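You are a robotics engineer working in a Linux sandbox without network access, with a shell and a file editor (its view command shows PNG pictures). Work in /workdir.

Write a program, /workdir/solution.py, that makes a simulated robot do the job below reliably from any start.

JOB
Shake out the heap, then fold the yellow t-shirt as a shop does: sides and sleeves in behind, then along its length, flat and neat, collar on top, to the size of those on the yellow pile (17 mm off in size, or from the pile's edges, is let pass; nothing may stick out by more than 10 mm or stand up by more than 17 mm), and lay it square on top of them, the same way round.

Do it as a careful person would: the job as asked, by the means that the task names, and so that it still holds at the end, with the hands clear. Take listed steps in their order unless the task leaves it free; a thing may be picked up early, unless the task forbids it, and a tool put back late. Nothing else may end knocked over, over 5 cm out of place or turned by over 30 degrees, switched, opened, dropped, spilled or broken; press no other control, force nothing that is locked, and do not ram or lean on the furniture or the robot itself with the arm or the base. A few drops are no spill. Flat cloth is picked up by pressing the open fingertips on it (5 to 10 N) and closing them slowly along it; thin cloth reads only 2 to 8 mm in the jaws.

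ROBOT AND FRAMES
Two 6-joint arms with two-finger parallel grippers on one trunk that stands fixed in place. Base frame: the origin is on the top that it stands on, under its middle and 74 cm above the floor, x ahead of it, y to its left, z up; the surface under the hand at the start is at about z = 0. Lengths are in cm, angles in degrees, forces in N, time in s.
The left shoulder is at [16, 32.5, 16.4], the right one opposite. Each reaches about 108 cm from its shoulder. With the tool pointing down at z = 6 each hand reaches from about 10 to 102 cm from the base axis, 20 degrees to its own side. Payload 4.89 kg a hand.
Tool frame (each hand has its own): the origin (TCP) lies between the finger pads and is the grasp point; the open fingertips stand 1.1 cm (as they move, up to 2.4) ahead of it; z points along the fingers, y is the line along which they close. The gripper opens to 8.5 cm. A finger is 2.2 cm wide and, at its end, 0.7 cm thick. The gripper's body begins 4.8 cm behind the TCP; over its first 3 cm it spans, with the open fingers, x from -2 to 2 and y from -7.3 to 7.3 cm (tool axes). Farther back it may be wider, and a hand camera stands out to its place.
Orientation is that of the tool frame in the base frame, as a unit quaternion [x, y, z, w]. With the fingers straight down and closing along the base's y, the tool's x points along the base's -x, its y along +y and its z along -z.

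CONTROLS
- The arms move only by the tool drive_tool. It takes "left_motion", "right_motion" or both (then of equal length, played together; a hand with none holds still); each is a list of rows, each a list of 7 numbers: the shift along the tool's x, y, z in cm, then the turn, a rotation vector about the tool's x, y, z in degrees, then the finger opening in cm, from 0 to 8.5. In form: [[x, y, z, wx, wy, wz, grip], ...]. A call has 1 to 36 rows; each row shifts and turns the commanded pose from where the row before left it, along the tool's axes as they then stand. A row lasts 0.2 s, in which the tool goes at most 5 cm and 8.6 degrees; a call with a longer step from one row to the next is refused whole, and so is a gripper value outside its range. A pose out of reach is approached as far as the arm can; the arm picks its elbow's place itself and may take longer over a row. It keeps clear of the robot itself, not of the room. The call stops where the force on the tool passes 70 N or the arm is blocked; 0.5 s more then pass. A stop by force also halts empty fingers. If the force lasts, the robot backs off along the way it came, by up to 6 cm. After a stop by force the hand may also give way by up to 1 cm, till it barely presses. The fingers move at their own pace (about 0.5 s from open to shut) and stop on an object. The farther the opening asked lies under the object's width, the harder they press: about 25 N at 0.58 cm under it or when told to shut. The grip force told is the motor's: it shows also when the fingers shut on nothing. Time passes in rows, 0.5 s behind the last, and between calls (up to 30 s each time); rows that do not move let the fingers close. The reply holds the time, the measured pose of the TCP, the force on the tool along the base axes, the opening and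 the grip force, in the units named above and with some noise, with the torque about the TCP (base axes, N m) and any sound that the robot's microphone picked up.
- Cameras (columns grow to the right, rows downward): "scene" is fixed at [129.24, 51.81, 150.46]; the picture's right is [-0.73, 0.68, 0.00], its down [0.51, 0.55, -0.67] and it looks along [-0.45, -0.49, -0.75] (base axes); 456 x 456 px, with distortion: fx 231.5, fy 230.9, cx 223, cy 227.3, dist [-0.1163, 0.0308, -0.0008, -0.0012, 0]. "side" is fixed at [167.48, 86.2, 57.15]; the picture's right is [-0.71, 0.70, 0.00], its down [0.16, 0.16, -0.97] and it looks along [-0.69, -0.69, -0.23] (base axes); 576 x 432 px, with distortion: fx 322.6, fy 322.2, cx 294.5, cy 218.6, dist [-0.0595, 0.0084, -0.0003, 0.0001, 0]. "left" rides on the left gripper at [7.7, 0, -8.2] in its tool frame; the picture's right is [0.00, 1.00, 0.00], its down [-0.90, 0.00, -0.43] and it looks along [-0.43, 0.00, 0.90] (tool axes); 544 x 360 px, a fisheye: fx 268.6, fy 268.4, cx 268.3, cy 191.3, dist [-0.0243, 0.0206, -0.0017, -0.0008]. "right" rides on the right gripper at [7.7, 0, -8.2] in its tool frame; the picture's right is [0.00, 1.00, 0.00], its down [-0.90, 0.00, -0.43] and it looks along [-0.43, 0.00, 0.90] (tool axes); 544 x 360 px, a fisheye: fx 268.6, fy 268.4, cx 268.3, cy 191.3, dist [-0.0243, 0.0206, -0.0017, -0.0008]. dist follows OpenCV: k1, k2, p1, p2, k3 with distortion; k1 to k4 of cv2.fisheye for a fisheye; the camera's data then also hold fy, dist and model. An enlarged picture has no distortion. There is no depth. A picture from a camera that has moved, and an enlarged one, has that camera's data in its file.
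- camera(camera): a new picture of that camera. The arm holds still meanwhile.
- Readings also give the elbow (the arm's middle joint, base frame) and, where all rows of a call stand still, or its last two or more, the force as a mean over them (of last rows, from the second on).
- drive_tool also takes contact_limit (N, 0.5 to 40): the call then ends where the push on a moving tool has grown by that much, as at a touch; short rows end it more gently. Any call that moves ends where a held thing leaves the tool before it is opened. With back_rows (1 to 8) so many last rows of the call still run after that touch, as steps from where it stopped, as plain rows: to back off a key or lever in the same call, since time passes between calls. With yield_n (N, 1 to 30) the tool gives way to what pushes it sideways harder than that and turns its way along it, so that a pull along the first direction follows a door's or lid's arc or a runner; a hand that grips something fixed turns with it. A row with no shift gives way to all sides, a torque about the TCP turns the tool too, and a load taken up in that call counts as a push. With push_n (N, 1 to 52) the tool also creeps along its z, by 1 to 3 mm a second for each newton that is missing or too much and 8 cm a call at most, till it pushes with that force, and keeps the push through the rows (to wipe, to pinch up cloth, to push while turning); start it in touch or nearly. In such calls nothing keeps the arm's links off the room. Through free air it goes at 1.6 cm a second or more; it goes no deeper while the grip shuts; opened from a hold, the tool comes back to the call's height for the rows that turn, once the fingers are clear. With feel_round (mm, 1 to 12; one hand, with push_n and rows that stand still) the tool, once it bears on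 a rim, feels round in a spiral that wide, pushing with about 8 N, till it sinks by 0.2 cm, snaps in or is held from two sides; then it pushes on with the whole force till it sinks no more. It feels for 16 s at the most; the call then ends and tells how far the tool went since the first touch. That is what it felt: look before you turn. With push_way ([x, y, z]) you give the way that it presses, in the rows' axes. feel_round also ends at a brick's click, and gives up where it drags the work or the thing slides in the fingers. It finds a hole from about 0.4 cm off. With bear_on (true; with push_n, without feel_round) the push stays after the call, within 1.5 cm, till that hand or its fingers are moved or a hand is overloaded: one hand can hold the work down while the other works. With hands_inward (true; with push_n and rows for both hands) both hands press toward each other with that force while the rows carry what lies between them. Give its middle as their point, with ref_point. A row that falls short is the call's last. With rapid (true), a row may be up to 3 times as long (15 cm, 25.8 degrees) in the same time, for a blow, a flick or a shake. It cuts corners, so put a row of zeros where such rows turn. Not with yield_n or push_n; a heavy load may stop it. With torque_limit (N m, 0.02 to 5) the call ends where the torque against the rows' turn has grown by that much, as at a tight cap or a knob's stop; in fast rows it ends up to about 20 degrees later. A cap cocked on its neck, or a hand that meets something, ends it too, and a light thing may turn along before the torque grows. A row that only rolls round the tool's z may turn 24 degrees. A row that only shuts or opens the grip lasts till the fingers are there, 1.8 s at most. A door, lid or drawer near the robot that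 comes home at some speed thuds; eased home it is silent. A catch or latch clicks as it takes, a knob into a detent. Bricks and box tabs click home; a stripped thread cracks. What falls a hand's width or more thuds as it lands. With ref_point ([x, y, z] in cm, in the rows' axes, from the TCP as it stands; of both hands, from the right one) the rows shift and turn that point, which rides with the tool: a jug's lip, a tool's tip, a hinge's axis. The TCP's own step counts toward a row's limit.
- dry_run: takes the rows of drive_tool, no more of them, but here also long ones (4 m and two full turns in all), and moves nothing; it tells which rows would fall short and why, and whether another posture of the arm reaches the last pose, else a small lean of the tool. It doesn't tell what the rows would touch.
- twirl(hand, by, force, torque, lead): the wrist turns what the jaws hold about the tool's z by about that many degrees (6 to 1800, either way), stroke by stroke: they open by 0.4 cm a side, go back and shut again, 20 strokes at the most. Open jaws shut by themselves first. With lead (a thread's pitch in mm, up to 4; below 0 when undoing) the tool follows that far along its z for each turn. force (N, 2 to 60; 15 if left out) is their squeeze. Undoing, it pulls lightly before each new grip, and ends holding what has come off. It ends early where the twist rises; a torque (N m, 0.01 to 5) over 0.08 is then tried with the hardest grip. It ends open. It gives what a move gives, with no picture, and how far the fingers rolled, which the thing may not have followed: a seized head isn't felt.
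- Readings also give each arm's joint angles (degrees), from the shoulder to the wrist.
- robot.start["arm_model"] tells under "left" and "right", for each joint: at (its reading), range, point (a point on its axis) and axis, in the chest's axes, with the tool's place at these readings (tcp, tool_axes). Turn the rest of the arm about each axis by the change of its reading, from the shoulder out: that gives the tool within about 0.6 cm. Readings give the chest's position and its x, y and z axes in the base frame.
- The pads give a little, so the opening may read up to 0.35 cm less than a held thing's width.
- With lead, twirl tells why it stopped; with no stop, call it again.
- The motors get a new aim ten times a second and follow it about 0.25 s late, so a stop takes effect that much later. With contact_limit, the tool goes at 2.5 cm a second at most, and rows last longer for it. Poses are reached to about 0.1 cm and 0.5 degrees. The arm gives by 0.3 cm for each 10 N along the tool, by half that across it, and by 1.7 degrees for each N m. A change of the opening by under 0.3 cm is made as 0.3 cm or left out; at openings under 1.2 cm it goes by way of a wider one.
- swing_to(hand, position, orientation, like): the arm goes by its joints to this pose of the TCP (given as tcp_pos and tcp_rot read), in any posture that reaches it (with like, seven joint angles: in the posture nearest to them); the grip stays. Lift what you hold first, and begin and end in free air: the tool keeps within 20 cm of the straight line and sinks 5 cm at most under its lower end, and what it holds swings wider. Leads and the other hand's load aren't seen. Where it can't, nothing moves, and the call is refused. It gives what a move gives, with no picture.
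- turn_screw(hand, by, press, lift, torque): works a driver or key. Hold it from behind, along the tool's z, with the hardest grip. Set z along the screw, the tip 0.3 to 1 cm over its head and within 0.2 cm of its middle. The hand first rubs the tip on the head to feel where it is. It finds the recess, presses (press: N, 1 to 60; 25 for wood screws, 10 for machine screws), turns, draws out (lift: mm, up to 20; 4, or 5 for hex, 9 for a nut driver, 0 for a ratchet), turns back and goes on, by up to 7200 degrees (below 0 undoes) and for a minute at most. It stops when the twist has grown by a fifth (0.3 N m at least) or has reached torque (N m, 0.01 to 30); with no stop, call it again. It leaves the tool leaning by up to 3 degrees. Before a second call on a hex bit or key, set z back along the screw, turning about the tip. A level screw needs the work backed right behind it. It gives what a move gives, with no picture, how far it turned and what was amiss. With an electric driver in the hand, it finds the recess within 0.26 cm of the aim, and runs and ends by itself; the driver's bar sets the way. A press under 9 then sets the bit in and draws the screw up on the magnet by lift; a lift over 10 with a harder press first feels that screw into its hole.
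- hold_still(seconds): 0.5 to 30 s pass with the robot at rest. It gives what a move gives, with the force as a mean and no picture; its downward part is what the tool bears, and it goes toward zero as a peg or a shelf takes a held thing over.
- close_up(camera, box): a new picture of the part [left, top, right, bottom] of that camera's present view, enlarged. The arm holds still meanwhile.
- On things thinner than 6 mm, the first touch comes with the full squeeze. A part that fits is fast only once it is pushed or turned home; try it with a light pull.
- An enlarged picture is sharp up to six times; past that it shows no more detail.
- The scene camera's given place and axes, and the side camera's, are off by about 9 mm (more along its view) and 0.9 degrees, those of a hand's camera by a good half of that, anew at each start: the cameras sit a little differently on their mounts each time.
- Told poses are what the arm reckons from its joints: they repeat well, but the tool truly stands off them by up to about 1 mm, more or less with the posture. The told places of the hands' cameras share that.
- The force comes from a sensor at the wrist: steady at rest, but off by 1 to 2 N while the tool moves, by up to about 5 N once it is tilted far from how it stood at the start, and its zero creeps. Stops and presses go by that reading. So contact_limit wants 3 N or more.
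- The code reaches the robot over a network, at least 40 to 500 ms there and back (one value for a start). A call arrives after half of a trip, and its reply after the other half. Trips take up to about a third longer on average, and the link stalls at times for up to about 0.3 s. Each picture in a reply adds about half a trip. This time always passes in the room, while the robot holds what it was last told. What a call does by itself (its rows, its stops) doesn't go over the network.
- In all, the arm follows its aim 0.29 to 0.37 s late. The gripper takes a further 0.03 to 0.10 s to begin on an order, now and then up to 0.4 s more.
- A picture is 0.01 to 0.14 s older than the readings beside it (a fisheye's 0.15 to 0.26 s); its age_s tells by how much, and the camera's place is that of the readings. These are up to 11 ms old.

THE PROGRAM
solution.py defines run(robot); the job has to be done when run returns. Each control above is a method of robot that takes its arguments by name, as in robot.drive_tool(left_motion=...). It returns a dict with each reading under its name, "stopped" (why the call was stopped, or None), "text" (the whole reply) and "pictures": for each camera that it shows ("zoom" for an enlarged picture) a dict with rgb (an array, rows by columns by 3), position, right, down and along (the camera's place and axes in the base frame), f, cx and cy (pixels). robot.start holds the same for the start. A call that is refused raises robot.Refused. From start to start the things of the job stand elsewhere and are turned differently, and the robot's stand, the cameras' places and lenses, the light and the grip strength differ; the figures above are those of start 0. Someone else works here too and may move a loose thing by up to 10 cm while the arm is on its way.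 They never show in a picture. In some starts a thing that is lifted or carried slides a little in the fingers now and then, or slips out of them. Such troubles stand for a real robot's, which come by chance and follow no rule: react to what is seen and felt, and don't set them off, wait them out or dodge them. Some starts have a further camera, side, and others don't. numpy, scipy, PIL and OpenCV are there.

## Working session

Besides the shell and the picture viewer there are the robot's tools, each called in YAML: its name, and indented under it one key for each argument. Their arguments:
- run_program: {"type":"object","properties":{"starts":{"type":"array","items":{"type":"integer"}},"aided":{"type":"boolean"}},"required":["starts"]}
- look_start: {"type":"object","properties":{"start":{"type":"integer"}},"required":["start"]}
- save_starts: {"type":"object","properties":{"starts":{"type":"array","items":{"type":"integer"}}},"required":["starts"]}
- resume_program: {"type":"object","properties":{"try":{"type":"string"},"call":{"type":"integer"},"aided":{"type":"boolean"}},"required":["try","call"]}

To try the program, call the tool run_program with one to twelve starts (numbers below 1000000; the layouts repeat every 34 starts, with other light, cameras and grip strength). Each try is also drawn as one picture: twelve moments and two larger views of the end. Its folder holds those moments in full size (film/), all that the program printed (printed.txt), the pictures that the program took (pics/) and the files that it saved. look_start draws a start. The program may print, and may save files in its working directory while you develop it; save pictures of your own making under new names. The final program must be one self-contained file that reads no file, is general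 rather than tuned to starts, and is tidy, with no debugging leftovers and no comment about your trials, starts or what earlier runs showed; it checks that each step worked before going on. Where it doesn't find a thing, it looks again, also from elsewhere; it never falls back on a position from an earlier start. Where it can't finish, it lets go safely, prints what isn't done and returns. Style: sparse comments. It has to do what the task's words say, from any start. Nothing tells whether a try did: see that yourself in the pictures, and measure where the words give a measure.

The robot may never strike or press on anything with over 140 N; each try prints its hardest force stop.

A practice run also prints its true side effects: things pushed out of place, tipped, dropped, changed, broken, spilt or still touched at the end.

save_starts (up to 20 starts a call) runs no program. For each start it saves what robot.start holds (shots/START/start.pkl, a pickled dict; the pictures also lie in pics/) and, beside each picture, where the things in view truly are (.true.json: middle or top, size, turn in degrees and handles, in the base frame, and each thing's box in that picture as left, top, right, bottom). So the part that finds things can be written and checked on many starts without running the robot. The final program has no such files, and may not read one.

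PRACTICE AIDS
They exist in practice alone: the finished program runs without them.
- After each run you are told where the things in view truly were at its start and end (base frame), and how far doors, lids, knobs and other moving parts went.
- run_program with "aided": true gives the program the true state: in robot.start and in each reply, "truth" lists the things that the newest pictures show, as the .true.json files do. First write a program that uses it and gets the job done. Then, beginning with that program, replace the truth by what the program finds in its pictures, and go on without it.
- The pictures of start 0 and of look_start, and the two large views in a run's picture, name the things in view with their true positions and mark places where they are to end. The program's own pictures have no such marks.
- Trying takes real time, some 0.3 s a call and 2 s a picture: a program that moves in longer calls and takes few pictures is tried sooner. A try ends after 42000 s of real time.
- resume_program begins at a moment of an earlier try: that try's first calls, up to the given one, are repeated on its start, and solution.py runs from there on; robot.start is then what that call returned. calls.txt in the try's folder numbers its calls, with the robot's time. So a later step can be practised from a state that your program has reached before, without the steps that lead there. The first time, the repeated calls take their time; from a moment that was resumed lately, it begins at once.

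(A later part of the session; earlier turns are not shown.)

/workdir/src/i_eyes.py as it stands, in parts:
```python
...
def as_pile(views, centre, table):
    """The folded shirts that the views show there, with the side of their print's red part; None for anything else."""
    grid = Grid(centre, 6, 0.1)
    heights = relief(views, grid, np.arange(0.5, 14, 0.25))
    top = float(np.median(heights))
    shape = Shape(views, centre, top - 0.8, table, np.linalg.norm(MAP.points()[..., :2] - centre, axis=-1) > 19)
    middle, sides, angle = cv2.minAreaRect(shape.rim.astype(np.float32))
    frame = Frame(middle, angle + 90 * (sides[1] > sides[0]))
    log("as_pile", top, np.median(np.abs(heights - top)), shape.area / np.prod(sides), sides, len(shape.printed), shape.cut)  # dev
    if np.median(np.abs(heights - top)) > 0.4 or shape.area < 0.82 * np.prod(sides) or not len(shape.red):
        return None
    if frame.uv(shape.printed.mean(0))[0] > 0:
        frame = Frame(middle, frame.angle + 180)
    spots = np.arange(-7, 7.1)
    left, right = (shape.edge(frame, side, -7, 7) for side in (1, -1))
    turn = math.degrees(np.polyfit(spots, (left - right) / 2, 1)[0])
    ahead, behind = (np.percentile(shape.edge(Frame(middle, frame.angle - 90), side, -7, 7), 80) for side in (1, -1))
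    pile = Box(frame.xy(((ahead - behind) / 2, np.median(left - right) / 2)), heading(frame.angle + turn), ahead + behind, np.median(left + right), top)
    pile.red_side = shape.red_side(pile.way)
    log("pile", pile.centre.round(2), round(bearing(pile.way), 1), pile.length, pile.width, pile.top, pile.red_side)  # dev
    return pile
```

run_program:
  starts: [2,9,11,14,0,1,3,4,6,7,8,10]
  aided: true

```text
start 2: the program ran to its end; ended at 167 s after 45 calls; force stops 0; side effects: none; picture: runs/012_start2/film.png
truly, at the start (base frame, cm): yellow t-shirt middle [34.8, -10.1, 3.2], its own corners (two of the hem, then the upper outer ends) [[26.9, -10.5, 0.1], [34.1, -9.6, 0.1], [39.7, -19.9, 0.1], [29.3, -2.4, 0.1]], the middle of its top edge [43.2, -12.3, 0.5], 20% lying open; folded yellow t-shirt middle [33.4, -47.1, 3.9], turned -90.0 degrees; folded yellow t-shirt middle [33.6, -47.7, 1.8], turned -91.0 degrees; stock board middle [33.5, -47.4, 0.4], turned -90.0 degrees; fern print tea towel middle [51.4, 32.2, 2.9], its own corners [[40.6, 35.4, 0.1], [48.2, 25.8, 0.1], [54.9, 26.1, 0.1], [49.9, 41.2, 0.1]], 22% lying open
truly, at the end (base frame, cm): yellow t-shirt middle [35.8, -1.7, 0.5], its own corners (two of the hem, then the upper outer ends) [[57.1, 10.1, 1.5], [48.8, -20.3, 1.1], [20.0, -20.1, 1.1], [31.3, 19.2, 0.1]], the middle of its top edge [16.5, 3.2, 0.3], 85% lying open; fern print tea towel middle [51.4, 32.2, 2.9], its own corners [[40.6, 35.4, 0.1], [48.2, 25.8, 0.1], [54.9, 26.1, 0.1], [49.9, 41.2, 0.1]], 22% lying open; folded yellow t-shirt middle [33.4, -47.1, 3.9], turned -90.0 degrees; folded yellow t-shirt middle [33.6, -47.7, 1.8], turned -91.0 degrees; stock board middle [33.5, -47.4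, 0.4], turned -90.0 degrees; red tape gun middle [49.5, 31.1, -16.6], turned -90.0 degrees
Stopped: dev budget. Not done: shaking the shirt out, folding its sides in, folding it onto the pile.

start 9: the program ran to its end; ended at 265 s after 88 calls; force stops 0; side effects: none; picture: runs/012_start9/film.png
truly, at the start (base frame, cm): yellow t-shirt middle [44.8, -10.1, 3.2], its own corners (two of the hem, then the upper outer ends) [[36.9, -10.5, 0.1], [44.1, -9.6, 0.1], [49.7, -19.9, 0.1], [39.3, -2.4, 0.1]], the middle of its top edge [53.2, -12.3, 0.5], 20% lying open; folded yellow t-shirt middle [42.3, -44.8, 3.9], turned -58.0 degrees; fern print tea towel middle [61.4, 32.2, 2.9], its own corners [[50.6, 35.4, 0.1], [58.2, 25.8, 0.1], [64.9, 26.1, 0.1], [59.9, 41.2, 0.1]], 22% lying open; folded yellow t-shirt middle [42.6, -45.5, 1.8], turned -60.0 degrees; stock board middle [42.5, -45.0, 0.4], turned -59.0 degrees
truly, at the end (base frame, cm): yellow t-shirt middle [42.1, -45.3, 6.3], its own corners (two of the hem, then the upper outer ends) [[44.2, -35.6, 5.1], [53.3, -41.4, 5.7], [41.2, -48.5, 5.6], [31.5, -38.2, 0.1]], the middle of its top edge [51.0, -41.5, 8.5], 27% lying open; folded yellow t-shirt middle [42.3, -44.8, 3.9], turned -58.0 degrees; folded yellow t-shirt middle [42.6, -45.5, 1.8], turned -59.0 degrees; stock board middle [42.5, -45.0, 0.4], turned -59.0 degrees

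start 11: the program ran to its end; ended at 169 s after 45 calls; force stops 0; side effects: none; picture: runs/012_start11/film.png
truly, at the start (base frame, cm): yellow t-shirt middle [34.8, -10.1, 3.2], its own corners (two of the hem, then the upper outer ends) [[26.9, -10.5, 0.1], [34.1, -9.6, 0.1], [39.7, -19.9, 0.1], [29.3, -2.4, 0.1]], the middle of its top edge [43.2, -12.3, 0.5], 20% lying open; folded yellow t-shirt middle [34.0, -49.7, 3.9], turned -85.0 degrees; folded yellow t-shirt middle [34.4, -49.9, 1.8], turned -87.0 degrees; stock board middle [34.0, -50.0, 0.4], turned -86.0 degrees; fern print tea towel middle [51.4, 32.2, 2.9], its own corners [[40.6, 35.4, 0.1], [48.2, 25.8, 0.1], [54.9, 26.1, 0.1], [49.9, 41.2, 0.1]], 22% lying open
truly, at the end (base frame, cm): yellow t-shirt middle [35.5, -3.0, 0.4], its own corners (two of the hem, then the upper outer ends) [[57.0, 5.6, 2.1], [48.2, -23.2, 1.1], [19.3, -21.3, 1.1], [32.7, 20.9, 1.3]], the middle of its top edge [16.4, 2.4, 0.4], 89% lying open; fern print tea towel middle [51.4, 32.2, 2.9], its own corners [[40.6, 35.4, 0.1], [48.2, 25.8, 0.1], [54.9, 26.1, 0.1], [49.9, 41.2, 0.1]], 22% lying open; folded yellow t-shirt middle [34.0, -49.7, 3.9], turned -85.0 degrees; folded yellow t-shirt middle [34.4, -49.9, 1.8], turned -87.0 degrees; stock board middle [34.0, -50.0, 0.4], turned -86.0 degrees; red tape gun middle [49.5, 31.1, -16.6], turned -90.0 degrees
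Stopped: dev budget. Not done: shaking the shirt out, folding its sides in, folding it onto the pile.

start 14: the program ran to its end; ended at 192 s after 57 calls; force stops 0; side effects: none; picture: runs/012_start14/film.png
truly, at the start (base frame, cm): yellow t-shirt middle [34.2, -11.9, 3.2], its own corners (two of the hem, then the upper outer ends) [[42.1, -11.5, 0.1], [34.9, -12.4, 0.1], [29.3, -2.1, 0.1], [39.7, -19.6, 0.1]], the middle of its top edge [25.8, -9.7, 0.5], 21% lying open; folded yellow t-shirt middle [35.7, -50.1, 3.9], turned -66.0 degrees; folded yellow t-shirt middle [36.0, -50.7, 1.8], turned -68.0 degrees; stock board middle [35.8, -50.4, 0.4], turned -67.0 degrees; fern print tea towel middle [51.4, 32.2, 2.9], its own corners [[40.6, 35.4, 0.1], [48.2, 25.8, 0.1], [54.9, 26.1, 0.1], [49.9, 41.2, 0.1]], 22% lying open
truly, at the end (base frame, cm): yellow t-shirt middle [37.4, 1.3, 0.5], its own corners (two of the hem, then the upper outer ends) [[26.8, 23.1, 1.9], [56.1, 15.9, 0.9], [51.1, -10.7, 0.8], [12.4, -3.3, 0.6]], the middle of its top edge [32.8, -17.7, 0.2], 85% lying open; fern print tea towel middle [51.4, 32.2, 2.9], its own corners [[40.6, 35.4, 0.1], [48.2, 25.8, 0.1], [54.9, 26.1, 0.1], [49.9, 41.2, 0.1]], 22% lying open; order tray middle [22.0, 33.5, -18.9], turned -90.0 degrees
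Stopped: dev budget. Not done: shaking the shirt out, folding its sides in, folding it onto the pile.

start 0: the program ran to its end; ended at 89 s after 26 calls; force stops 0; side effects: none; picture: runs/012_start0/film.png
truly, at the start (base frame, cm): yellow t-shirt middle [12.5, 18.5, 3.2], its own corners (two of the hem, then the upper outer ends) [[6.6, 23.7, 0.1], [12.4, 19.3, 0.1], [9.1, 8.0, 0.1], [14.1, 27.8, 0.1]], the middle of its top edge [16.9, 11.0, 0.5], 21% lying open; folded yellow t-shirt middle [33.2, 38.7, 3.9], turned 39.0 degrees; folded yellow t-shirt middle [34.0, 39.5, 1.8], turned 37.0 degrees; stock board middle [33.4, 38.9, 0.4], turned 38.0 degrees
truly, at the end (base frame, cm): yellow t-shirt middle [12.5, 18.4, 3.0], its own corners (two of the hem, then the upper outer ends) [[6.6, 23.7, 0.1], [12.3, 19.2, 0.1], [9.6, 7.9, 0.6], [13.9, 27.2, 0.1]], the middle of its top edge [16.9, 10.9, 0.5], 20% lying open; folded yellow t-shirt middle [33.2, 38.7, 3.9], turned 39.0 degrees; folded yellow t-shirt middle [34.0, 39.5, 1.8], turned 37.0 degrees; stock board middle [33.4, 38.9, 0.4], turned 38.0 degrees; fern print tea towel middle [-30.9, -0.5, 2.9], its own corners [[-25.5, -10.5, 0.1], [-24.1, 1.7, 0.1], [-29.0, 6.2, 0.1], [-36.1, -8.0, 0.1]], 22% lying open
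Stopped: no free way for the arms. Not done: shaking the shirt out, folding its sides in, folding it onto the pile.

start 1: the program ran to its end; ended at 152 s after 45 calls; force stops 0; side effects: none; picture: runs/012_start1/film.png
truly, at the start (base frame, cm): yellow t-shirt middle [10.8, 17.6, 3.2], its own corners (two of the hem, then the upper outer ends) [[16.7, 12.3, 0.1], [11.0, 16.8, 0.1], [14.3, 28.0, 0.1], [9.2, 8.3, 0.1]], the middle of its top edge [6.5, 25.1, 0.5], 20% lying open; folded yellow t-shirt middle [41.6, 32.8, 3.9], turned 76.0 degrees; folded yellow t-shirt middle [42.0, 33.6, 1.8], turned 74.0 degrees; stock board middle [41.7, 33.1, 0.4], turned 75.0 degrees
truly, at the end (base frame, cm): yellow t-shirt middle [27.4, -0.9, 0.5], its own corners (two of the hem, then the upper outer ends) [[44.8, -18.0, 0.8], [13.7, -20.3, 1.7], [4.5, 9.9, 0.5], [41.1, 10.2, 0.6]], the middle of its top edge [26.1, 19.2, 0.2], 88% lying open
Stopped: no free way for the arms. Not done: shaking the shirt out, folding its sides in, folding it onto the pile.

start 3: the program ran to its end; ended at 300 s after 81 calls; force stops 0; side effects: none; picture: runs/012_start3/film.png
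truly, at the start (base frame, cm): yellow t-shirt middle [10.8, 17.6, 3.2], its own corners (two of the hem, then the upper outer ends) [[16.7, 12.3, 0.1], [11.0, 16.8, 0.1], [14.3, 28.0, 0.1], [9.2, 8.3, 0.1]], the middle of its top edge [6.5, 25.1, 0.5], 20% lying open; folded yellow t-shirt middle [34.2, 44.1, 3.9], turned 33.0 degrees; folded yellow t-shirt middle [35.0, 44.7, 1.8], turned 31.0 degrees; stock board middle [34.5, 44.2, 0.4], turned 32.0 degrees
truly, at the end (base frame, cm): yellow t-shirt middle [33.7, 44.9, 6.0], its own corners (two of the hem, then the upper outer ends) [[26.7, 44.4, 5.1], [32.4, 58.1, 4.0], [39.1, 49.3, 6.2], [29.3, 33.6, 1.0]], the middle of its top edge [28.0, 52.3, 8.3], 30% lying open; folded yellow t-shirt middle [34.2, 44.1, 3.9], turned 33.0 degrees; folded yellow t-shirt middle [35.0, 44.7, 1.8], turned 31.0 degrees; stock board middle [34.5, 44.3, 0.4], turned 32.0 degrees; gift tray middle [49.2, 38.5, -18.5], turned 45.0 degrees
Stopped: no free way for the arms. Not done: folding it onto the pile.

start 4: the program ran to its end; ended at 126 s after 33 calls; force stops 0; side effects: none; picture: runs/012_start4/film.png
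truly, at the start (base frame, cm): yellow t-shirt middle [10.8, 17.6, 3.2], its own corners (two of the hem, then the upper outer ends) [[16.7, 12.3, 0.1], [11.0, 16.8, 0.1], [14.3, 28.0, 0.1], [9.2, 8.3, 0.1]], the middle of its top edge [6.5, 25.1, 0.5], 20% lying open; folded yellow t-shirt middle [34.4, 38.4, 3.9], turned 60.0 degrees; folded yellow t-shirt middle [34.2, 38.7, 1.8], turned 59.0 degrees; stock board middle [34.6, 38.7, 0.4], turned 60.0 degrees
truly, at the end (base frame, cm): yellow t-shirt middle [32.3, 14.3, 0.7], its own corners (two of the hem, then the upper outer ends) [[18.5, -5.6, 0.2], [49.3, -4.0, 1.0], [55.1, 23.4, 0.8], [8.9, 22.6, 1.5]], the middle of its top edge [31.5, 15.1, 0.2], 70% lying open; folded yellow t-shirt middle [34.4, 38.4, 3.9], turned 60.0 degrees; folded yellow t-shirt middle [34.2, 38.7, 1.8], turned 59.0 degrees; stock board middle [34.6, 38.7, 0.4], turned 60.0 degrees
Stopped: an arm did not get through. Not done: shaking the shirt out, folding its sides in, folding it onto the pile.

start 6: the program ran to its end; ended at 259 s after 82 calls; force stops 0; side effects: none; picture: runs/012_start6/film.png
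truly, at the start (base frame, cm): yellow t-shirt middle [10.8, 17.6, 3.2], its own corners (two of the hem, then the upper outer ends) [[16.7, 12.3, 0.1], [11.0, 16.8, 0.1], [14.3, 28.0, 0.1], [9.2, 8.3, 0.1]], the middle of its top edge [6.5, 25.1, 0.5], 20% lying open; folded yellow t-shirt middle [34.6, 43.2, 3.9], turned 31.0 degrees; folded yellow t-shirt middle [35.3, 43.8, 1.8], turned 30.0 degrees; stock board middle [34.8, 43.4, 0.4], turned 31.0 degrees
truly, at the end (base frame, cm): yellow t-shirt middle [33.5, 45.7, 6.2], its own corners (two of the hem, then the upper outer ends) [[24.0, 53.1, 4.2], [30.7, 57.6, 3.2], [40.3, 48.4, 5.9], [32.4, 44.0, 5.4]], the middle of its top edge [29.1, 53.0, 6.5], 27% lying open; folded yellow t-shirt middle [34.6, 43.2, 3.9], turned 31.0 degrees; folded yellow t-shirt middle [35.3, 43.8, 1.8], turned 30.0 degrees; stock board middle [34.8, 43.4, 0.4], turned 31.0 degrees; gift tray middle [49.2, 38.5, -18.5], turned 45.0 degrees
Stopped: no free way for the arms. Not done: folding it onto the pile.

start 7: the program ran to its end; ended at 292 s after 93 calls; force stops 0; side effects: none; picture: runs/012_start7/film.png
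truly, at the start (base frame, cm): yellow t-shirt middle [10.8, 17.6, 3.2], its own corners (two of the hem, then the upper outer ends) [[16.7, 12.3, 0.1], [11.0, 16.8, 0.1], [14.3, 28.0, 0.1], [9.2, 8.3, 0.1]], the middle of its top edge [6.5, 25.1, 0.5], 20% lying open; folded yellow t-shirt middle [41.6, 36.9, 3.9], turned 33.0 degrees; folded yellow t-shirt middle [42.3, 37.5, 1.8], turned 31.0 degrees; stock board middle [41.8, 37.1, 0.4], turned 32.0 degrees
truly, at the end (base frame, cm): yellow t-shirt middle [42.3, 37.3, 6.5], its own corners (two of the hem, then the upper outer ends) [[29.6, 36.4, 4.5], [39.9, 48.5, 5.2], [46.4, 34.8, 5.5], [37.8, 25.8, 5.0]], the middle of its top edge [36.4, 46.0, 6.3], 29% lying open; folded yellow t-shirt middle [41.6, 37.0, 3.9], turned 33.0 degrees; folded yellow t-shirt middle [42.3, 37.6, 1.8], turned 31.0 degrees; stock board middle [41.8, 37.1, 0.4], turned 32.0 degrees
truly, parts that move: brown carton back wall turns from 90 (shut) to 0 (open) degrees: 178 at the start, 178 to 178 on the way, 178 at the end; brown carton back bottom flap turns from 90 (shut) to 0 (open) degrees: 0 at the start, 0 to 0 on the way, 0 at the end; brown carton left wall turns from 90 (shut) to 0 (open) degrees: 2 at the start, 2 to 2 on the way, 2 at the end; brown carton left bottom flap turns from 90 (shut) to 0 (open) degrees: 0 at the start, 0 to 0 on the way, 0 at the end

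start 8: the program ran to its end; ended at 117 s after 33 calls; force stops 0; side effects: none; picture: runs/012_start8/film.png
truly, at the start (base frame, cm): yellow t-shirt middle [10.8, 17.6, 3.2], its own corners (two of the hem, then the upper outer ends) [[16.7, 12.3, 0.1], [11.0, 16.8, 0.1], [14.3, 28.0, 0.1], [9.2, 8.3, 0.1]], the middle of its top edge [6.5, 25.1, 0.5], 20% lying open; folded yellow t-shirt middle [39.8, 30.9, 3.9], turned 79.0 degrees; folded yellow t-shirt middle [40.2, 31.7, 1.8], turned 78.0 degrees; stock board middle [39.9, 31.2, 0.4], turned 79.0 degrees
truly, at the end (base frame, cm): yellow t-shirt middle [30.8, 9.2, 0.7], its own corners (two of the hem, then the upper outer ends) [[10.5, -5.4, 0.2], [40.4, -14.5, 1.1], [56.2, 11.8, 0.1], [11.5, 23.1, 1.2]], the middle of its top edge [31.1, 10.6, 0.2], 73% lying open; folded yellow t-shirt middle [39.8, 30.9, 3.9], turned 79.0 degrees; folded yellow t-shirt middle [40.2, 31.7, 1.8], turned 78.0 degrees; stock board middle [39.9, 31.2, 0.4], turned 79.0 degrees; green glazed pot middle [56.9, 34.3, -16.8], turned 45.0 degrees; red glazed pot middle [47.0, 36.4, -16.8], turned 45.0 degrees; gift tray middle [49.2, 38.5, -18.5], turned 45.0 degrees
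Stopped: an arm did not get through. Not done: shaking the shirt out, folding its sides in, folding it onto the pile.

start 10: the program ran to its end; ended at 311 s after 102 calls; force stops 0; side effects: none; picture: runs/012_start10/film.png
truly, at the start (base frame, cm): yellow t-shirt middle [10.8, 17.6, 3.2], its own corners (two of the hem, then the upper outer ends) [[16.7, 12.3, 0.1], [11.0, 16.8, 0.1], [14.3, 28.0, 0.1], [9.2, 8.3, 0.1]], the middle of its top edge [6.5, 25.1, 0.5], 20% lying open; folded yellow t-shirt middle [42.1, 32.1, 3.9], turned 47.0 degrees; folded yellow t-shirt middle [42.2, 32.7, 1.8], turned 46.0 degrees; stock board middle [42.3, 32.4, 0.4], turned 46.0 degrees
truly, at the end (base frame, cm): yellow t-shirt middle [40.8, 31.9, 6.4], its own corners (two of the hem, then the upper outer ends) [[32.3, 37.3, 6.6], [37.5, 42.6, 5.6], [44.6, 36.3, 6.1], [36.7, 25.2, 6.6]], the middle of its top edge [32.1, 38.1, 7.2], 26% lying open; folded yellow t-shirt middle [42.0, 32.2, 3.9], turned 47.0 degrees; folded yellow t-shirt middle [42.1, 32.7, 1.8], turned 46.0 degrees; stock board middle [42.3, 32.4, 0.4], turned 46.0 degrees
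truly, parts that move: brown carton left top flap turns from 90 (shut) to 0 (open) degrees: 0 at the start, 0 to 0 on the way, 0 at the end; brown carton left wall turns from 90 (shut) to 0 (open) degrees: 2 at the start, 2 to 2 on the way, 2 at the end; brown carton left bottom flap turns from 90 (shut) to 0 (open) degrees: 0 at the start, 0 to 0 on the way, 0 at the end
```

```bash
cd /workdir; for s in 2 9; do echo "=== $s"; grep -v "^press\|survey" runs/012_start$s/log.txt | sed 's/np.float64//g; s/np.float32//g' | cut -c1-230; done; grep -h "== end\|TROUBLE\|Error" /tmp/fo/*.txt
```

```text
=== 2
calibration 3788 2484 70 0.0007 [-0.19 -0.04  0.02  0.   -0.36 -0.28 -0.3  -0.08 -0.14  0.37  0.32  0.12]
table 227.43720395714047 [[-16.0, -71.0], [63.0, -71.0], [64.0, 48.0], [-16.0, 48.0]]
yellow [([32.9, -47.9], (417.75)), ([35.0, -10.6], (284.0))] others [([52.0, 32.0], (445.0))]
    9 pile [[26.9, -10.5, 0.1], [34.1, -9.6, 0.1], [39.7, -19.9, 0.1], [29.3, -2.4, 0.1]] [43.2, -12.3, 0.5] 0.2 11.1 real=114
    10 pile [[26.9, -10.5, 0.1], [34.1, -9.6, 0.1], [39.7, -19.9, 0.1], [29.3, -2.4, 0.1]] [43.2, -12.3, 0.5] 0.2 11.1 real=126
as_pile 4.489233826752752 0.14452693611383438 0.9593871890417661 (18.400001525878906, 22.000001907348633) 4086 0.0
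pile [ 33.45 -47.17] 0.7 22.0 18.199999999999996 4.489233826752752 -2.7640607829721944
layout {1: (3.4127647934988943), -1: inf} {1: [([53.0, -7.0], -15, (5.0)), ([42.0, 13.0], 75, (6.7)), ([53.0, -15.0], -15, (8.6)), ([48.0, 11.0], 45, (11.8))], -1: [([42.0, 16.0], 75, (10.1)), ([35.0, -24.0], -90, (10.4)), ([30.0,
    11 shirt [[26.9, -10.5, 0.1], [34.1, -9.6, 0.1], [39.7, -19.9, 0.1], [29.3, -2.4, 0.1]] [43.2, -12.3, 0.5] 0.2 11.1 real=365
    12 shirt [[26.9, -10.5, 0.1], [34.1, -9.6, 0.1], [39.7, -19.9, 0.1], [29.3, -2.4, 0.1]] [43.2, -12.3, 0.5] 0.2 11.1 real=375
shape [ 34.9 -10.4] area 289 cut 0.0 red 0
hem [55.  17.9] 227.1 miss 1.36 top 25.8 reach 16.2 -7.6 armpits [0. 0.] face 1 0.0
plan tips 9.3 (0, 0) lay [ 35. -23.] -90 1 pinch [[[28.4, -1.4, 2.4, -58.8, -5.2, 8.6, 0.0], [39.8, -20.2, 2.4, 121.2, 5.2, -8.6, 0.0]]]
pinched t=94.5 real=1078 l:[28.35, -1.41, 2.56] F[-2.3, 0.7, 7.3] w0.25 r:[39.96, -20.1, 2.88] F[0.1, 1.8, 8.1] w0.44 
moved t=100.2 real=1252 l:[44.87, 22.22, 46.15] F[-1.2, -0.1, -1.6] w0.25 r:[25.27, 22.37, 46.3] F[-0.7, 0.5, -0.2] w0.29 
stretched t=106.4 real=1454 l:[57.33, 21.84, 45.73] F[-1.8, -0.8, -0.4] w0.25 r:[12.32, 21.58, 45.97] F[1.8, 0.6, -1.4] w0.29 
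gap 45.7
moved t=107.7 real=1485 l:[56.95, 21.79, 45.69] F[-1.7, -1.3, -0.2] w0.25 r:[12.74, 21.61, 45.83] F[0.4, 1.0, -1.7] w0.29 
shaken t=110.2 real=1546 l:[56.87, 21.77, 45.9] F[-1.4, -1.7, -0.8] w0.25 r:[12.76, 21.58, 46.05] F[1.3, 1.4, -0.5] w0.29 
moved t=116.4 real=1690 l:[58.22, -23.14, 3.28] F[-0.8, -0.1, -0.4] w0.25 r:[12.03, -22.25, 3.12] F[0.5, 0.9, 2.7] w0.25 
released t=119.5 real=1753 l:[58.1, -25.48, 9.4] F[-0.6, 0.7, -1.9] w3.0 r:[11.61, -24.59, 9.1] F[-0.8, -0.3, -0.4] w2.96 
    13 shirt [[48.7, 6.1, 0.2], [18.2, 5.3, 1.0], [11.7, -23.2, 1.0], [56.8, -20.9, 1.2]] [34.6, -13.6, 0.2] 0.71 3.1 real=1769
    14 shirt [[48.7, 6.1, 0.2], [18.2, 5.3, 1.0], [11.7, -23.2, 1.0], [56.8, -20.9, 1.2]] [34.6, -13.6, 0.2] 0.71 3.1 real=1788
shape [ 34.5 -10.1] area 1055 cut 0.0 red 534
hem [ 35.4 -35.5] 92.2 miss 0.17 top 10.9 reach 24.3 -23.7 armpits [17.5 18.7] face -1 -2.2827896411187396
plan hem 6.4 (180, 0) lay [53. -7.] -15 1 pinch [[[47.6, 4.2, 2.4, 2.0, 10.0, 0.4, 0.0], [19.6, 3.1, 2.4, 2.0, 5.0, 0.2, 0.0]]]
pinched t=147.8 real=2155 l:[47.78, 4.09, 2.75] F[-0.9, -0.1, 9.6] w0.55 r:[19.71, 3.31, 2.73] F[0.2, -0.4, 10.1] w0.51 
moved t=151.9 real=2417 l:[12.42, 17.17, 46.39] F[-0.4, -0.2, -0.5] w0.32 r:[5.66, -8.68, 46.35] F[-0.7, 0.9, -0.6] w0.32 
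stretched t=154.4 real=2570 l:[13.15, 19.51, 46.38] F[-1.6, -3.8, -0.4] w0.32 r:[4.82, -11.25, 46.37] F[0.9, 3.2, 0.1] w0.32 stopped in row 2 (left hand): the force on the tool changed by as much as was asked; the commanded pose n
gap 30.2
moved t=160.7 real=2983 l:[57.5, 7.86, 3.56] F[-2.2, -3.1, 0.6] w0.32 r:[49.17, -22.71, 3.3] F[-0.2, 3.3, 0.7] w0.32 
released t=164.6 real=3077 l:[59.62, 6.72, 9.45] F[-1.0, -0.4, 0.0] w3.04 r:[51.59, -23.46, 9.27] F[0.0, 0.1, -0.1] w3.08 
TROUBLE dev budget
=== 9
calibration 3184 2230 82 0.0008 [ 0.63  0.25  0.12 -0.12  0.25 -0.34 -0.12 -0.37  0.03  0.21  0.4  -0.  ]
table 198.25447884798052 [[-6.0, -71.0], [74.0, -71.0], [74.0, 48.0], [-6.0, 48.0]]
yellow [([42.4, -45.8], (417.0)), ([45.0, -10.4], (289.75))] others [([61.0, 32.0], (433.75))]
    9 pile [[36.9, -10.5, 0.1], [44.1, -9.6, 0.1], [49.7, -19.9, 0.1], [39.3, -2.4, 0.1]] [53.2, -12.3, 0.5] 0.2 11.1 real=119
    10 pile [[36.9, -10.5, 0.1], [44.1, -9.6, 0.1], [49.7, -19.9, 0.1], [39.3, -2.4, 0.1]] [53.2, -12.3, 0.5] 0.2 11.1 real=133
as_pile 4.336378790438175 0.13346288073807955 0.9367783237042792 (22.43543243408203, 18.602060317993164) 4312 0.0
pile [ 42.36 -45.21] 32.8 22.377750649327428 18.253572922144624 4.336378790438175 -1.9948946391202682
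layout {1: (1.4811562875345246), -1: (52.84599345051238)} {1: [([56.0, -4.0], -30, (2.2)), ([54.0, 14.0], 60, (3.8)), ([59.0, -12.0], -30, (3.9)), ([50.0, -23.0], -75, (4.3)), ([53.0, -7.0], -15, (5.0)), ([51.0, 16.0], 45, (6.3)),
    11 shirt [[36.9, -10.5, 0.1], [44.1, -9.6, 0.1], [49.7, -19.9, 0.1], [39.3, -2.4, 0.1]] [53.2, -12.3, 0.5] 0.2 11.1 real=359
    12 shirt [[36.9, -10.5, 0.1], [44.1, -9.6, 0.1], [49.7, -19.9, 0.1], [39.3, -2.4, 0.1]] [53.2, -12.3, 0.5] 0.2 11.1 real=368
shape [ 44.9 -10.5] area 292 cut 0.0 red 0
hem [74.  8.] 220.6 miss 1.38 top 25.7 reach 7.0 -17.3 armpits [0. 0.] face 1 0.0
plan tips 3.8 (0, 0) lay [45. 20.] 60 1 pinch [[[38.4, -1.6, 2.4, -58.8, -5.2, 8.6, 0.0], [49.8, -20.4, 2.4, 121.2, 5.2, -8.6, 0.0]]]
pinched t=85.3 real=686 l:[38.43, -1.59, 2.59] F[1.8, -0.6, 7.0] w0.25 r:[49.88, -20.3, 2.82] F[1.3, 0.9, 8.2] w0.25 
moved t=89.1 real=858 l:[13.71, -14.55, 46.19] F[0.4, 0.1, -0.4] w0.25 r:[31.08, -24.25, 46.49] F[1.6, -0.3, -0.3] w0.25 
stretched t=96.0 real=1087 l:[2.14, -7.77, 46.46] F[2.2, -0.7, -0.5] w0.25 r:[43.03, -31.21, 46.43] F[-1.4, 1.0, 0.2] w0.2 stopped in row 4 (right hand): the force on the tool changed by as much as was asked; the commanded pose no
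gap 45.8
moved t=97.2 real=1116 l:[2.52, -7.92, 46.43] F[1.9, -0.6, -0.8] w0.25 r:[42.59, -30.97, 46.48] F[-0.2, 1.1, 0.4] w0.2 
shaken t=99.7 real=1180 l:[2.56, -7.87, 46.39] F[1.6, -0.6, -0.2] w0.25 r:[42.5, -31.03, 46.41] F[-0.3, 0.1, 0.4] w0.2 
moved t=105.9 real=1350 l:[25.84, 31.83, 3.5] F[1.2, -0.9, 0.0] w0.25 r:[65.43, 8.93, 3.48] F[-0.7, -0.5, 0.6] w0.2 
released t=109.1 real=1452 l:[27.2, 33.88, 9.24] F[0.2, 0.3, -0.2] w3.0 r:[66.85, 11.06, 9.46] F[0.6, -0.4, 0.0] w3.05 
    13 shirt [[16.3, 7.1, 0.2], [44.0, -7.1, 1.2], [61.4, 10.6, 0.1], [25.1, 29.9, 1.0]] [39.5, 13.7, 0.2] 0.65 3.4 real=1466
    14 shirt [[16.3, 7.1, 0.2], [44.0, -7.1, 1.2], [61.4, 10.6, 0.1], [25.1, 29.9, 1.0]] [39.5, 13.7, 0.2] 0.65 3.4 real=1477
shape [37.3 12.5] area 954 cut 0.0 red 387
hem [48.7 36.6] 243.2 miss 0.14 top 12.8 reach 24.2 -20.4 armpits [19.5 20. ] face -1 -7.957226062015668
plan hem 2.8 (0, 0) lay [56. -4.] -30 1 pinch [[[18.7, 8.0, 2.4, -27.1, -8.9, 4.6, 0.0], [43.7, -4.8, 2.4, 152.9, 8.9, -4.6, 0.0]]]
pinched t=129.5 real=1616 l:[18.69, 8.0, 2.76] F[1.0, -0.3, 3.0] w0.31 r:[43.67, -4.71, 2.74] F[1.0, 0.5, 7.2] w0.31 
moved t=134.1 real=1723 l:[23.26, 29.89, 45.98] F[0.4, 0.3, -0.4] w0.31 r:[10.18, 7.09, 46.43] F[-0.2, -0.2, -1.0] w0.31 
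stretched t=136.3 real=1769 l:[24.35, 31.7, 46.07] F[-0.7, -1.9, -0.1] w0.31 r:[9.11, 5.22, 46.41] F[1.0, 2.1, -0.5] w0.31 stopped in row 1 (right hand): the force on the tool changed by as much as was asked; the commanded pose no
gap 28.8
moved t=142.6 real=1896 l:[63.94, 7.93, 3.51] F[-0.5, -0.4, 0.4] w0.31 r:[49.08, -17.36, 3.57] F[0.0, 0.8, -0.2] w0.31 
released t=145.0 real=1946 l:[66.11, 7.03, 9.36] F[0.2, 0.4, -0.1] w2.97 r:[51.15, -18.58, 9.41] F[-0.2, -1.2, -0.1] w3.05 
    15 shirt [[65.1, 10.0, 1.7], [51.7, -18.1, 2.8], [19.2, -10.4, 0.5], [41.1, 28.6, 1.3]] [22.3, 13.3, 0.2] 0.92 2.8 real=1965
    16 shirt [[65.1, 10.0, 1.7], [51.7, -18.1, 2.8], [19.2, -10.4, 0.5], [41.1, 28.6, 1.3]] [22.3, 13.3, 0.2] 0.92 2.8 real=1975
shape [40.8  3.9] area 1373 cut 0.0 red 0
hem [22.5 13.5] 332.7 miss 0.28 top -0.8 reach 22.9 -23.9 armpits [17.9 17.3] face 1 0.0
side 1 frame [22.4 13.5] 332.9 edge [ 8.5 14.2 17.7 20.2 22.7 22.6 21.5 20.4 19.8 15.7 15.7 15.7 15.7 15.5
 15.4 15.3 15.2 15.1 15.6 16.3] [np.True_, np.True_]
fold [[11.3, 21.5], [39.7, 14.5]] 0.6 [[[42.2, 27.6, 2.5, -27.1, -13.3, 6.8, 0.0], [64.4, 8.3, 2.4, 152.9, 8.9, -4.6, 0.0]]] [[30.6, 4.5, 3.6, -27.1, -22.6, -22.1, 0.0], [59.0, -2.2, 3.6, 152.9, -4.8, -31.3, 0.0]]
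pinched t=172.7 real=2488 l:[42.25, 27.53, 2.82] F[0.6, -0.2, 2.7] w0.31 r:[64.37, 8.36, 2.88] F[0.3, -0.4, 4.5] w0.56 
moved t=176.1 real=2633 l:[30.68, 4.41, 3.43] F[0.6, 0.2, 0.5] w0.31 r:[58.91, -2.18, 3.55] F[0.5, -0.1, -0.5] w0.31 
released t=179.2 real=2723 l:[29.41, 2.14, 9.64] F[1.0, 0.2, -0.3] w2.52 r:[57.8, -4.61, 9.44] F[0.2, -0.1, -1.4] w2.52 
    17 shirt [[59.6, -0.2, 2.6], [53.4, -17.8, 2.1], [19.3, -10.5, 0.6], [29.4, 5.6, 2.4]] [22.5, 13.3, 0.2] 0.73 2.6 real=2738
    18 shirt [[59.6, -0.2, 2.6], [53.4, -17.8, 2.1], [19.3, -10.5, 0.6], [29.4, 5.6, 2.4]] [22.5, 13.3, 0.2] 0.73 2.6 real=2749
shape [39.6  0.4] area 1074 cut 0.0 red 0
refit [(0.49), (1.05)]
side 1 frame [24.1 13.4] 333.1 edge [8.5 8.5 9.3 8.8 8.7 8.7 8.7 8.7 8.6 8.7 8.6 8.5 8.4 8.1 8.  8.2 8.2 7.8
 7.5 7.2] [np.False_, np.False_]
side -1 frame [24.1 13.5] 330.9 edge [13.1 16.8 19.8 23.8 23.8 22.2 20.8 19.7 15.3 15.2 15.1 15.  14.9 14.8
 14.7 14.6 14.5 14.4 14.4 14.1] [np.True_, np.True_]
fold [[9.2, -22.4], [39.7, -13.3]] 0.4 [[[21.3, -10.5, 2.4, -29.1, -8.7, 4.9, 0.0], [52.4, -17.4, 2.4, 150.9, 8.7, -4.9, 0.0]]] [[34.7, 13.5, 3.6, -29.1, 5.9, 31.1, 0.0], [56.9, -9.3, 3.6, 150.9, 23.3, 21.3, 0.0]]
pinched t=200.0 real=3001 l:[21.4, -10.64, 2.76] F[0.6, -1.0, 6.8] w0.17 r:[52.42, -17.38, 2.81] F[-0.6, 0.1, 6.0] w0.2 
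moved t=203.4 real=3118 l:[34.78, 13.61, 3.47] F[0.1, 0.0, 0.7] w0.17 r:[56.83, -9.31, 3.54] F[1.0, -0.2, 1.5] w0.2 
released t=206.2 real=3206 l:[36.09, 15.81, 9.52] F[0.1, 0.0, 0.0] w2.52 r:[58.28, -6.85, 9.45] F[-0.2, -0.2, 1.9] w2.49 
    19 shirt [[59.2, -0.7, 2.8], [57.8, -10.2, 1.2], [34.5, 11.1, 3.0], [29.2, 5.4, 2.0]] [22.6, 12.9, 0.2] 0.52 3.7 real=3222
    20 shirt [[59.2, -0.7, 2.8], [57.8, -10.2, 1.2], [34.5, 11.1, 3.0], [29.2, 5.4, 2.0]] [22.6, 12.9, 0.2] 0.52 3.7 real=3242
shape [42.3  3.3] area 760 cut 0.0 red 0
refit [(0.17), (1.12)]
side -1 frame [24.1 12.5] 332.1 edge [7.8 8.  8.1 8.2 8.3 8.2 8.2 8.3 8.4 8.4 8.5 8.6 8.6 8.8 8.9 9.  9.1 9.1
 9.1 9.1] [np.False_, np.False_]
strip [24.6 13.5] 330.3 [17.3 18.  17.8 17.9 17.9 17.9 18.  18.1 18.2 18.2 18.1 18.  18.  18.1
 18.3 18.3 18.  17.7 17.2]
    21 pile [[59.2, -0.7, 2.8], [57.8, -10.2, 1.2], [34.5, 11.1, 3.0], [29.2, 5.4, 2.0]] [22.6, 12.9, 0.2] 0.52 3.7 real=3260
    22 pile [[59.2, -0.7, 2.8], [57.8, -10.2, 1.2], [34.5, 11.1, 3.0], [29.2, 5.4, 2.0]] [22.6, 12.9, 0.2] 0.52 3.7 real=3272
as_pile 4.062593746930361 0.09298179019242525 0.9393057478091476 (22.548770904541016, 18.698604583740234) 4360 0.0
pile [ 42.25 -45.2 ] 32.9 22.518090611631767 18.299784804730926 4.062593746930361 -2.362590451900438
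stack 43.4 [[2.6, 6.7], [2.6, -7.1]] 1.9 [[[28.6, 19.0, 2.8, -119.7, 5.0, 8.7, 0.0], [21.7, 7.0, 2.8, 60.3, -5.0, -8.7, 0.0]]] [[46.5, -34.2, 7.9, -57.1, 21.2, 31.6, 0.0], [53.9, -45.7, 7.9, 122.9, 34.8, 10.6, 0.0]]
pinched t=237.6 real=3613 l:[28.68, 18.87, 2.95] F[0.9, 0.3, 8.9] w0.17 r:[21.73, 7.06, 2.92] F[-0.7, 0.5, 4.6] w0.31 
moved t=244.8 real=3871 l:[44.03, -34.56, 49.66] F[0.4, -0.4, 0.0] w0.17 r:[51.72, -47.2, 49.87] F[-0.1, 0.3, 0.1] w0.31 
moved t=252.3 real=4182 l:[46.58, -34.34, 7.92] F[-0.3, -0.1, 0.2] w0.17 r:[53.96, -45.62, 8.04] F[-2.2, -1.5, 10.7] w0.36 
released t=256.0 real=4354 l:[49.0, -32.53, 13.27] F[-0.1, 0.5, 0.1] w1.65 r:[56.47, -44.09, 13.44] F[0.5, 0.0, 1.3] w1.6 
    23 final [[44.2, -35.6, 5.1], [53.3, -41.4, 5.7], [41.2, -48.5, 5.6], [31.5, -38.2, 0.1]] [51.0, -41.5, 8.5] 0.27 9.9 real=4368
    24 final [[44.2, -35.6, 5.1], [53.3, -41.4, 5.7], [41.2, -48.5, 5.6], [31.5, -38.2, 0.1]] [51.0, -41.5, 8.5] 0.27 9.9 real=4377
    25 final [[44.2, -35.6, 5.1], [53.3, -41.4, 5.7], [41.2, -48.5, 5.6], [31.5, -38.2, 0.1]] [51.0, -41.5, 8.5] 0.27 9.9 real=4387
== end 0 done clock 157 awake 40 minroom 3.2 cpu 71
== end 1 done clock 153 awake 37 minroom 3.7 cpu 61
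== end 10 done clock 153 awake 39 minroom 3.7 cpu 54
== end 11 done clock 155 awake 38 minroom 3.0 cpu 58
TROUBLE no free way for the arms
== end 12 heap clock 19 awake 0 minroom 6.2 cpu 17
== end 13 done clock 158 awake 37 minroom 2.8 cpu 68
== end 14 done clock 158 awake 39 minroom 3.0 cpu 54
TROUBLE no free way for the arms
== end 15 heap clock 19 awake 0 minroom 6.1 cpu 17
== end 16 done clock 152 awake 38 minroom 4.9 cpu 57
== end 17 done clock 151 awake 36 minroom 1.0 cpu 49
== end 18 done clock 165 awake 39 minroom 3.7 cpu 62
== end 19 done clock 160 awake 39 minroom 0.9 cpu 51
== end 2 done clock 161 awake 39 minroom 3.0 cpu 59
TROUBLE no free way for the arms
== end 20 heap clock 25 awake 0 minroom 6.3 cpu 45
== end 21 done clock 147 awake 38 minroom 4.5 cpu 47
== end 22 done clock 156 awake 40 minroom 3.7 cpu 69
== end 23 done clock 162 awake 38 minroom 3.5 cpu 62
== end 24 done clock 159 awake 36 minroom 2.9 cpu 77
== end 25 done clock 157 awake 38 minroom 3.0 cpu 54
== end 26 done clock 146 awake 39 minroom 3.7 cpu 61
== end 27 done clock 156 awake 37 minroom 3.7 cpu 62
KeyError: 'pile'
== end 29 done clock 147 awake 36 minroom 2.7 cpu 51
TROUBLE no free way for the arms
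== end 3 done clock 190 awake 50 minroom 3.0 cpu 72
== end 30 done clock 155 awake 39 minroom 3.7 cpu 70
== end 31 done clock 151 awake 36 minroom 2.8 cpu 75
KeyError: 'pile'
TROUBLE no free way for the arms
== end 33 flat clock 84 awake 21 minroom 3.1 cpu 43
== end 4 done clock 162 awake 38 minroom 3.4 cpu 76
TROUBLE the shirt does not come to lie flat
== end 5 rect clock 400 awake 130 minroom -0.9 cpu 89
TROUBLE no free way for the arms
== end 6 done clock 150 awake 41 minroom 3.0 cpu 355
== end 7 done clock 166 awake 37 minroom 3.7 cpu 343
== end 8 done clock 151 awake 38 minroom 2.9 cpu 106
== end 9 done clock 147 awake 36 minroom 5.1 cpu 90
```

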